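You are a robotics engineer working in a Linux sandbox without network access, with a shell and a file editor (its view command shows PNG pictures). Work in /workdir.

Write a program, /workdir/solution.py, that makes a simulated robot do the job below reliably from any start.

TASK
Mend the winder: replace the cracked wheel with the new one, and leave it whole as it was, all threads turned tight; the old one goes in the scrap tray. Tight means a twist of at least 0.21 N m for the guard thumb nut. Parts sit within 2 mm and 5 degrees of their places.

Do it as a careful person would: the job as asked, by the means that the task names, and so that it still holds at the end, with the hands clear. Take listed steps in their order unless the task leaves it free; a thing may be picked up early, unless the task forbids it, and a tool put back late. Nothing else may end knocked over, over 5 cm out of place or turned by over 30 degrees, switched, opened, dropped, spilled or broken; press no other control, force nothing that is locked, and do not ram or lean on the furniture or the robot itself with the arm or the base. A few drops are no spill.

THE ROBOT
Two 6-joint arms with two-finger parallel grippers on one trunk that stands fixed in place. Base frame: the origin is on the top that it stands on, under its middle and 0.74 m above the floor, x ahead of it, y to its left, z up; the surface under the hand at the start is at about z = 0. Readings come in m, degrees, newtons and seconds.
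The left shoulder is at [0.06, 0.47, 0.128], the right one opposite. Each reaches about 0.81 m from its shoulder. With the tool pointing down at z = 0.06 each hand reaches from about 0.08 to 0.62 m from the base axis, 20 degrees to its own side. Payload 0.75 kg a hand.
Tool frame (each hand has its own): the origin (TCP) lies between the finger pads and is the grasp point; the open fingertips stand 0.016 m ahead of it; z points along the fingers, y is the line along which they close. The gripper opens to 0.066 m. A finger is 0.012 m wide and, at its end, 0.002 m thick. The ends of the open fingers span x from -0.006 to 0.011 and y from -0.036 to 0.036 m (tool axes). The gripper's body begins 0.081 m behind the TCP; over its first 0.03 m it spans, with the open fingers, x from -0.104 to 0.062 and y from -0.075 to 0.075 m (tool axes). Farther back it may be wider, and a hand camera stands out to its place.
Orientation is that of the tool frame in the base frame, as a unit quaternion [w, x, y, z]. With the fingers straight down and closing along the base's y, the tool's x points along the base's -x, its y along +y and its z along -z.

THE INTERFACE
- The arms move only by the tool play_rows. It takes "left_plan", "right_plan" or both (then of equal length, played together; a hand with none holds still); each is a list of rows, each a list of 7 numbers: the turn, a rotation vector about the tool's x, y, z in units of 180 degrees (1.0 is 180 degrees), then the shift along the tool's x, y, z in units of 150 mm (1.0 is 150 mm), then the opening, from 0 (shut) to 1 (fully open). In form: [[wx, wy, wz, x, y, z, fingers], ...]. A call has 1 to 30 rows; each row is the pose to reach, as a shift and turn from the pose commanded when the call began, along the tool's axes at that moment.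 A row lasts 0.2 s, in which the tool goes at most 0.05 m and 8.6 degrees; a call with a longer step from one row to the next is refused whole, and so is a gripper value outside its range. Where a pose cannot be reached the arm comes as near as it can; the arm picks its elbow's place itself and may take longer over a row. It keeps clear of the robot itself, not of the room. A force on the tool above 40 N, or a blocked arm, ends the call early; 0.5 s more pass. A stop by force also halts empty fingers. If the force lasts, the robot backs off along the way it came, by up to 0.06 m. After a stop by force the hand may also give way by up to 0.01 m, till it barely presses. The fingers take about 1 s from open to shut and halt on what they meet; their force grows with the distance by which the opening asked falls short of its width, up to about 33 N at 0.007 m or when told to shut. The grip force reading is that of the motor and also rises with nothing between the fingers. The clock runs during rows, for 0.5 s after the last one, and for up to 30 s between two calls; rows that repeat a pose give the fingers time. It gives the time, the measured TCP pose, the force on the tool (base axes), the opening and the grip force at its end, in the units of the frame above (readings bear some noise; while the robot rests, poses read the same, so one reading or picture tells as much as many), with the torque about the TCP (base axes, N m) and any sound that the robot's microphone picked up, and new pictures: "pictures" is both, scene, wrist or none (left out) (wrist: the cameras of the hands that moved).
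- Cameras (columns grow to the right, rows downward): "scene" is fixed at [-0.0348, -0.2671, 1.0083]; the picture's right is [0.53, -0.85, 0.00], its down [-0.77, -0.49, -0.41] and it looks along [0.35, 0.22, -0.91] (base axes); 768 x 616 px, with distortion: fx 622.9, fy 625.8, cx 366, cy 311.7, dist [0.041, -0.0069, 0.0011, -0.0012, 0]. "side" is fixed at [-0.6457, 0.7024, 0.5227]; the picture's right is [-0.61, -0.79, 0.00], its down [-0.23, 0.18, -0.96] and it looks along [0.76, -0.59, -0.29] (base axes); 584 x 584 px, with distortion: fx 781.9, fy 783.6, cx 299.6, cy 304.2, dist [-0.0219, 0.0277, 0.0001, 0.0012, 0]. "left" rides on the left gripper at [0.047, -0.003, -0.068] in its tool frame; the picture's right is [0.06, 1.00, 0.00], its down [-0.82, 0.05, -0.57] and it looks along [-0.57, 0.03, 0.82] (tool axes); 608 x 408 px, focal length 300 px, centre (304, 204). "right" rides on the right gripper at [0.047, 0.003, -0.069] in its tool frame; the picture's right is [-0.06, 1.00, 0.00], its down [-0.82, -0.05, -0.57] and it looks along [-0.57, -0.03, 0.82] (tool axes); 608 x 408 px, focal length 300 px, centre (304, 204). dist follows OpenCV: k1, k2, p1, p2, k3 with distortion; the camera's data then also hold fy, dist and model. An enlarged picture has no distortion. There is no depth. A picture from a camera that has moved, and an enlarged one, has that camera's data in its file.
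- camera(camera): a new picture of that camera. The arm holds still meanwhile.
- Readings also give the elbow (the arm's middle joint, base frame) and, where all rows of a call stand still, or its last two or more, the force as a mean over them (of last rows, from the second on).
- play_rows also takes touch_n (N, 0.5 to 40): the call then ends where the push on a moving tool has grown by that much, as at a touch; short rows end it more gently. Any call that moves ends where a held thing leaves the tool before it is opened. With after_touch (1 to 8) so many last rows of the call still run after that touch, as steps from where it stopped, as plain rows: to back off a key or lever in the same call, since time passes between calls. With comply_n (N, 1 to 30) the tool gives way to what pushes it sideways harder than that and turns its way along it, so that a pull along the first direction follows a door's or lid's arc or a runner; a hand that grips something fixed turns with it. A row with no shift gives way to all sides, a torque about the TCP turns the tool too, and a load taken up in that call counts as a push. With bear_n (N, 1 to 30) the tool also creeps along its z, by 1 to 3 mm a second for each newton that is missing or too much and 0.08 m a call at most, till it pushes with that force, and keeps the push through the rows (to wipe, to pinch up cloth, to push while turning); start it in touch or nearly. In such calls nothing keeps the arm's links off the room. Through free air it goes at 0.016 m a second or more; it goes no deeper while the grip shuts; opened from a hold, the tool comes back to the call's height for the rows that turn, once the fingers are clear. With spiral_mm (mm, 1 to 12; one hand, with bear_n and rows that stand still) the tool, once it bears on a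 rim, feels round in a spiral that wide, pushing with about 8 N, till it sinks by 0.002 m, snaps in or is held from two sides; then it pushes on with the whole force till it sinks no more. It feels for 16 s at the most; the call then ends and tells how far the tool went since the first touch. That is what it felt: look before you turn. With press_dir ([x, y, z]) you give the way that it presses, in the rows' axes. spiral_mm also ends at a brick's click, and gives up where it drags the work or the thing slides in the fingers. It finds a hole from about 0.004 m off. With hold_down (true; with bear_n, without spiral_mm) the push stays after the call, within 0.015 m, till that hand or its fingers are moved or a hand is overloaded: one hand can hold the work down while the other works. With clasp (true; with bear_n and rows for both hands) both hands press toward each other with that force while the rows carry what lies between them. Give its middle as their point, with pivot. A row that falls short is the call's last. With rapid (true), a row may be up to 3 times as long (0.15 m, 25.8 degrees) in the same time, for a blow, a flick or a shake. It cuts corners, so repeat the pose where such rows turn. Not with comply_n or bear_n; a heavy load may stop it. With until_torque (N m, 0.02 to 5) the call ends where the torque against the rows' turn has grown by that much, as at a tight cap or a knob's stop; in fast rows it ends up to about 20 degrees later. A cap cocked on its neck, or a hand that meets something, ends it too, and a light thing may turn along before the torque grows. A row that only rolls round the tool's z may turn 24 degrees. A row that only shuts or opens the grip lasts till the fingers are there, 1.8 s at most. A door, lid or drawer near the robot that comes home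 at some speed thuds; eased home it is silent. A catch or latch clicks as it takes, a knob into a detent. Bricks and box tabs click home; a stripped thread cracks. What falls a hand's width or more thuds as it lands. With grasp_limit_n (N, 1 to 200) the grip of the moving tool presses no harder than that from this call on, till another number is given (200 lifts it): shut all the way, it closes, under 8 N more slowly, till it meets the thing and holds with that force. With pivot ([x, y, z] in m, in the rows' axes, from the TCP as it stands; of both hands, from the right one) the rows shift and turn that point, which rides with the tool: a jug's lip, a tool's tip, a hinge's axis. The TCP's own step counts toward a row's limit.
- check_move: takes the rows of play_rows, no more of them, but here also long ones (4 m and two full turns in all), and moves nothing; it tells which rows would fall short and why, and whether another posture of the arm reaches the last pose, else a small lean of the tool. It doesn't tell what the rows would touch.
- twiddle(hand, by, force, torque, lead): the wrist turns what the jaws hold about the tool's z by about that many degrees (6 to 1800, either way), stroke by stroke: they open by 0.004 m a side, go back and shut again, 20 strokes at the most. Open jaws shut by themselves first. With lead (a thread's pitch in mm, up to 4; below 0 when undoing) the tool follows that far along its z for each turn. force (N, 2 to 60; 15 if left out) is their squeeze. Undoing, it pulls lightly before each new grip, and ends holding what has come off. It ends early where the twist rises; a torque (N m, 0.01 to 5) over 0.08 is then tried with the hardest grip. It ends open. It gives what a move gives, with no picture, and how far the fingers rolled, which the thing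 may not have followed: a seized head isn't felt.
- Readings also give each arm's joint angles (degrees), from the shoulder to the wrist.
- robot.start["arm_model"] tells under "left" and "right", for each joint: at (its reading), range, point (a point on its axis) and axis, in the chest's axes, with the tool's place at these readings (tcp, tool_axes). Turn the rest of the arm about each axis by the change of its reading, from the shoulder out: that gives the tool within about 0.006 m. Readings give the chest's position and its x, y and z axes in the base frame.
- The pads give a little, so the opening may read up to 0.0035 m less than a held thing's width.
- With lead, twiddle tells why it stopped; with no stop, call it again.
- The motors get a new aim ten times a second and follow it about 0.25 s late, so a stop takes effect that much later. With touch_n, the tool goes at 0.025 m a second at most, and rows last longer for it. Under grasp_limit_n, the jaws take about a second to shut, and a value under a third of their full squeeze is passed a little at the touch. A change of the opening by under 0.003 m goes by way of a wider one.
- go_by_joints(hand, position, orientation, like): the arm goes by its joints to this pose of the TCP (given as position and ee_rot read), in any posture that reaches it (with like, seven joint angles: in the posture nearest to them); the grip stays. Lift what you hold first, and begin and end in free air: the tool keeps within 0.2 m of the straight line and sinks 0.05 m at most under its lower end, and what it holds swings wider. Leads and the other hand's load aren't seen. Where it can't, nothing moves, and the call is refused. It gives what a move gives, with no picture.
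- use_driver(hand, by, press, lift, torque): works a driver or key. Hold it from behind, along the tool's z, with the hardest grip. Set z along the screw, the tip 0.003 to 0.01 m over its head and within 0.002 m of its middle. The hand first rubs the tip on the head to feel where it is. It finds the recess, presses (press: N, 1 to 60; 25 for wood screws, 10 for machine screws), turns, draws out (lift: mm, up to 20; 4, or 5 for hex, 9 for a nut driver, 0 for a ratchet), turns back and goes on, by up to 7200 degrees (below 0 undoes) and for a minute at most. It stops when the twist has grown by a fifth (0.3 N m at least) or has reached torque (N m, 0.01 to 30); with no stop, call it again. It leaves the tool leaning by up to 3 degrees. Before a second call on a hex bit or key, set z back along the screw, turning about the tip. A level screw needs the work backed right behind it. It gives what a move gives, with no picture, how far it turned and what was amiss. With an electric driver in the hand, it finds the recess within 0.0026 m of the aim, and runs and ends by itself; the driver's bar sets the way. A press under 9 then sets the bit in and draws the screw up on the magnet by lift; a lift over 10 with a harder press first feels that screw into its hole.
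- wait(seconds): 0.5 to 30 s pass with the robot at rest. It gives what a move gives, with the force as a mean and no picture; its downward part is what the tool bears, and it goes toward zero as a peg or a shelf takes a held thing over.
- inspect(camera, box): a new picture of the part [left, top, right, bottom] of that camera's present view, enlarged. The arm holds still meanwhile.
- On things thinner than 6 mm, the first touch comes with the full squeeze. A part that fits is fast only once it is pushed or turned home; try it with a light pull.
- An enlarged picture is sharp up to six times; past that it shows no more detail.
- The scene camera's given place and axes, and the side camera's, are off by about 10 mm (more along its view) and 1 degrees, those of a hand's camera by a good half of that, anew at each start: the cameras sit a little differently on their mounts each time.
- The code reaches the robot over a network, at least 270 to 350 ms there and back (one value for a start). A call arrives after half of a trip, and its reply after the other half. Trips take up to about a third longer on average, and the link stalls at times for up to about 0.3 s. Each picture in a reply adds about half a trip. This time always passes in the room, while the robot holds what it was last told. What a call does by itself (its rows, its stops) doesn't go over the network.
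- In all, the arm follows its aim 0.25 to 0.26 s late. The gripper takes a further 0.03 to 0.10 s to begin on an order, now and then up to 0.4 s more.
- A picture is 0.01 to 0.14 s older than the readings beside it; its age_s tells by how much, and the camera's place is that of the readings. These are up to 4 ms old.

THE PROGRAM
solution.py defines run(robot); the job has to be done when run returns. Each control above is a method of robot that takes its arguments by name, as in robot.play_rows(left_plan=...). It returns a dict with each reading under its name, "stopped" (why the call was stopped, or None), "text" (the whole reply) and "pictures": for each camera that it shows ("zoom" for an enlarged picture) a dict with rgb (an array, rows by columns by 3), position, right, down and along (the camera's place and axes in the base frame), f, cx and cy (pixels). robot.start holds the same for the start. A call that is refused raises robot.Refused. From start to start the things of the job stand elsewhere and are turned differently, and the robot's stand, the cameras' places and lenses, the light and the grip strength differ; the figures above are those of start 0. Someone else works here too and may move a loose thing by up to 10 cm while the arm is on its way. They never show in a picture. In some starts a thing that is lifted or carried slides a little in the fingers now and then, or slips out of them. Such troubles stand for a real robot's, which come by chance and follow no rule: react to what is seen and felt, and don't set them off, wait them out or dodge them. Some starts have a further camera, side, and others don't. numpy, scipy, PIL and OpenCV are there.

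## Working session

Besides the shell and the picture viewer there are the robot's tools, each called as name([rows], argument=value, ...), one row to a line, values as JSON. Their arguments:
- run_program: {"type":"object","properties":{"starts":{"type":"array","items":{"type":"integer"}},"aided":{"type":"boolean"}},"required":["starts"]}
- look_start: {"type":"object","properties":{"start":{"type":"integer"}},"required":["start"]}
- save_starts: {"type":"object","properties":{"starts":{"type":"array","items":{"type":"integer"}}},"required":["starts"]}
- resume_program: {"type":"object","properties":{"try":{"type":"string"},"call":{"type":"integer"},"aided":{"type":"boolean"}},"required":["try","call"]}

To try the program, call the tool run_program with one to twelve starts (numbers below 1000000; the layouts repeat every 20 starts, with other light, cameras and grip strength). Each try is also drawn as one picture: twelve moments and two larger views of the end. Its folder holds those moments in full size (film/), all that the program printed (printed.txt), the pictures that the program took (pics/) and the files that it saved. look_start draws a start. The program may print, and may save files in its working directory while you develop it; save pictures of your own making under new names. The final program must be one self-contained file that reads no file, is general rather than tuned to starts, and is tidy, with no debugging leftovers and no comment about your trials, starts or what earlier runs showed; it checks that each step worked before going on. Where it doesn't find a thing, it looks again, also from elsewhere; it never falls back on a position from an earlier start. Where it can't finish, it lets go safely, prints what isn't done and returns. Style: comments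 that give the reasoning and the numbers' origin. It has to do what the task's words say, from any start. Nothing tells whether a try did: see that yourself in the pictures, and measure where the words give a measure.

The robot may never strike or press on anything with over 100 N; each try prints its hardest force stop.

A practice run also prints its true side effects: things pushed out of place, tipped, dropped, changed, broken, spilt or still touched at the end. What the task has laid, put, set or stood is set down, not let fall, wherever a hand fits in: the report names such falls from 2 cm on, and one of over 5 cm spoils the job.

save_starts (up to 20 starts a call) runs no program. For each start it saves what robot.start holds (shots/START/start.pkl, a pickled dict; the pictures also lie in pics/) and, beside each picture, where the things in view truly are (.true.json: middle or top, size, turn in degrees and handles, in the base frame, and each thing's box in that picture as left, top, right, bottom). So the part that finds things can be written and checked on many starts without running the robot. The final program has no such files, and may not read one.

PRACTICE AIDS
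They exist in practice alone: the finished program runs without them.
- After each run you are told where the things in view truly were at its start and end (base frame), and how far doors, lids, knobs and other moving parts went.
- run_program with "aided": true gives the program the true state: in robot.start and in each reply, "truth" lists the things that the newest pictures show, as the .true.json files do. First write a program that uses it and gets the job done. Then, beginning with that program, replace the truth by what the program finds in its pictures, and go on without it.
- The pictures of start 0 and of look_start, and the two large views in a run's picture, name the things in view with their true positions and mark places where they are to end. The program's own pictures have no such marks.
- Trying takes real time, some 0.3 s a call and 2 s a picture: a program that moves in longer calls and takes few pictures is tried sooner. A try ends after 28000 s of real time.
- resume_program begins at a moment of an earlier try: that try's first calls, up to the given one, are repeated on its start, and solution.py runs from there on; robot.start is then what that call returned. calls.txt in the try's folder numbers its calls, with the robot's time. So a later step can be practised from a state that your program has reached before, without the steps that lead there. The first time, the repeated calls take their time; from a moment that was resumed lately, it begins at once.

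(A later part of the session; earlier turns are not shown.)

View /workdir/view/m1092.png

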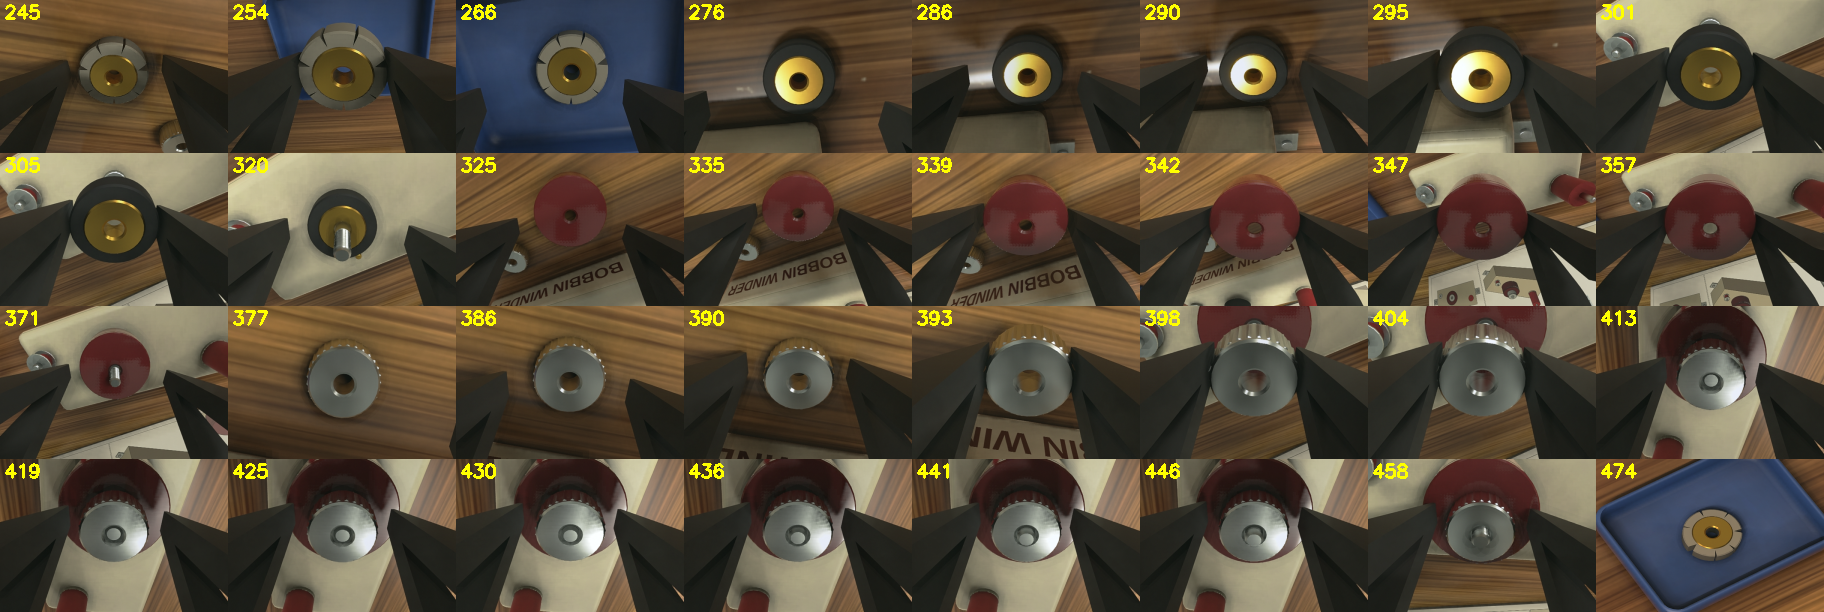

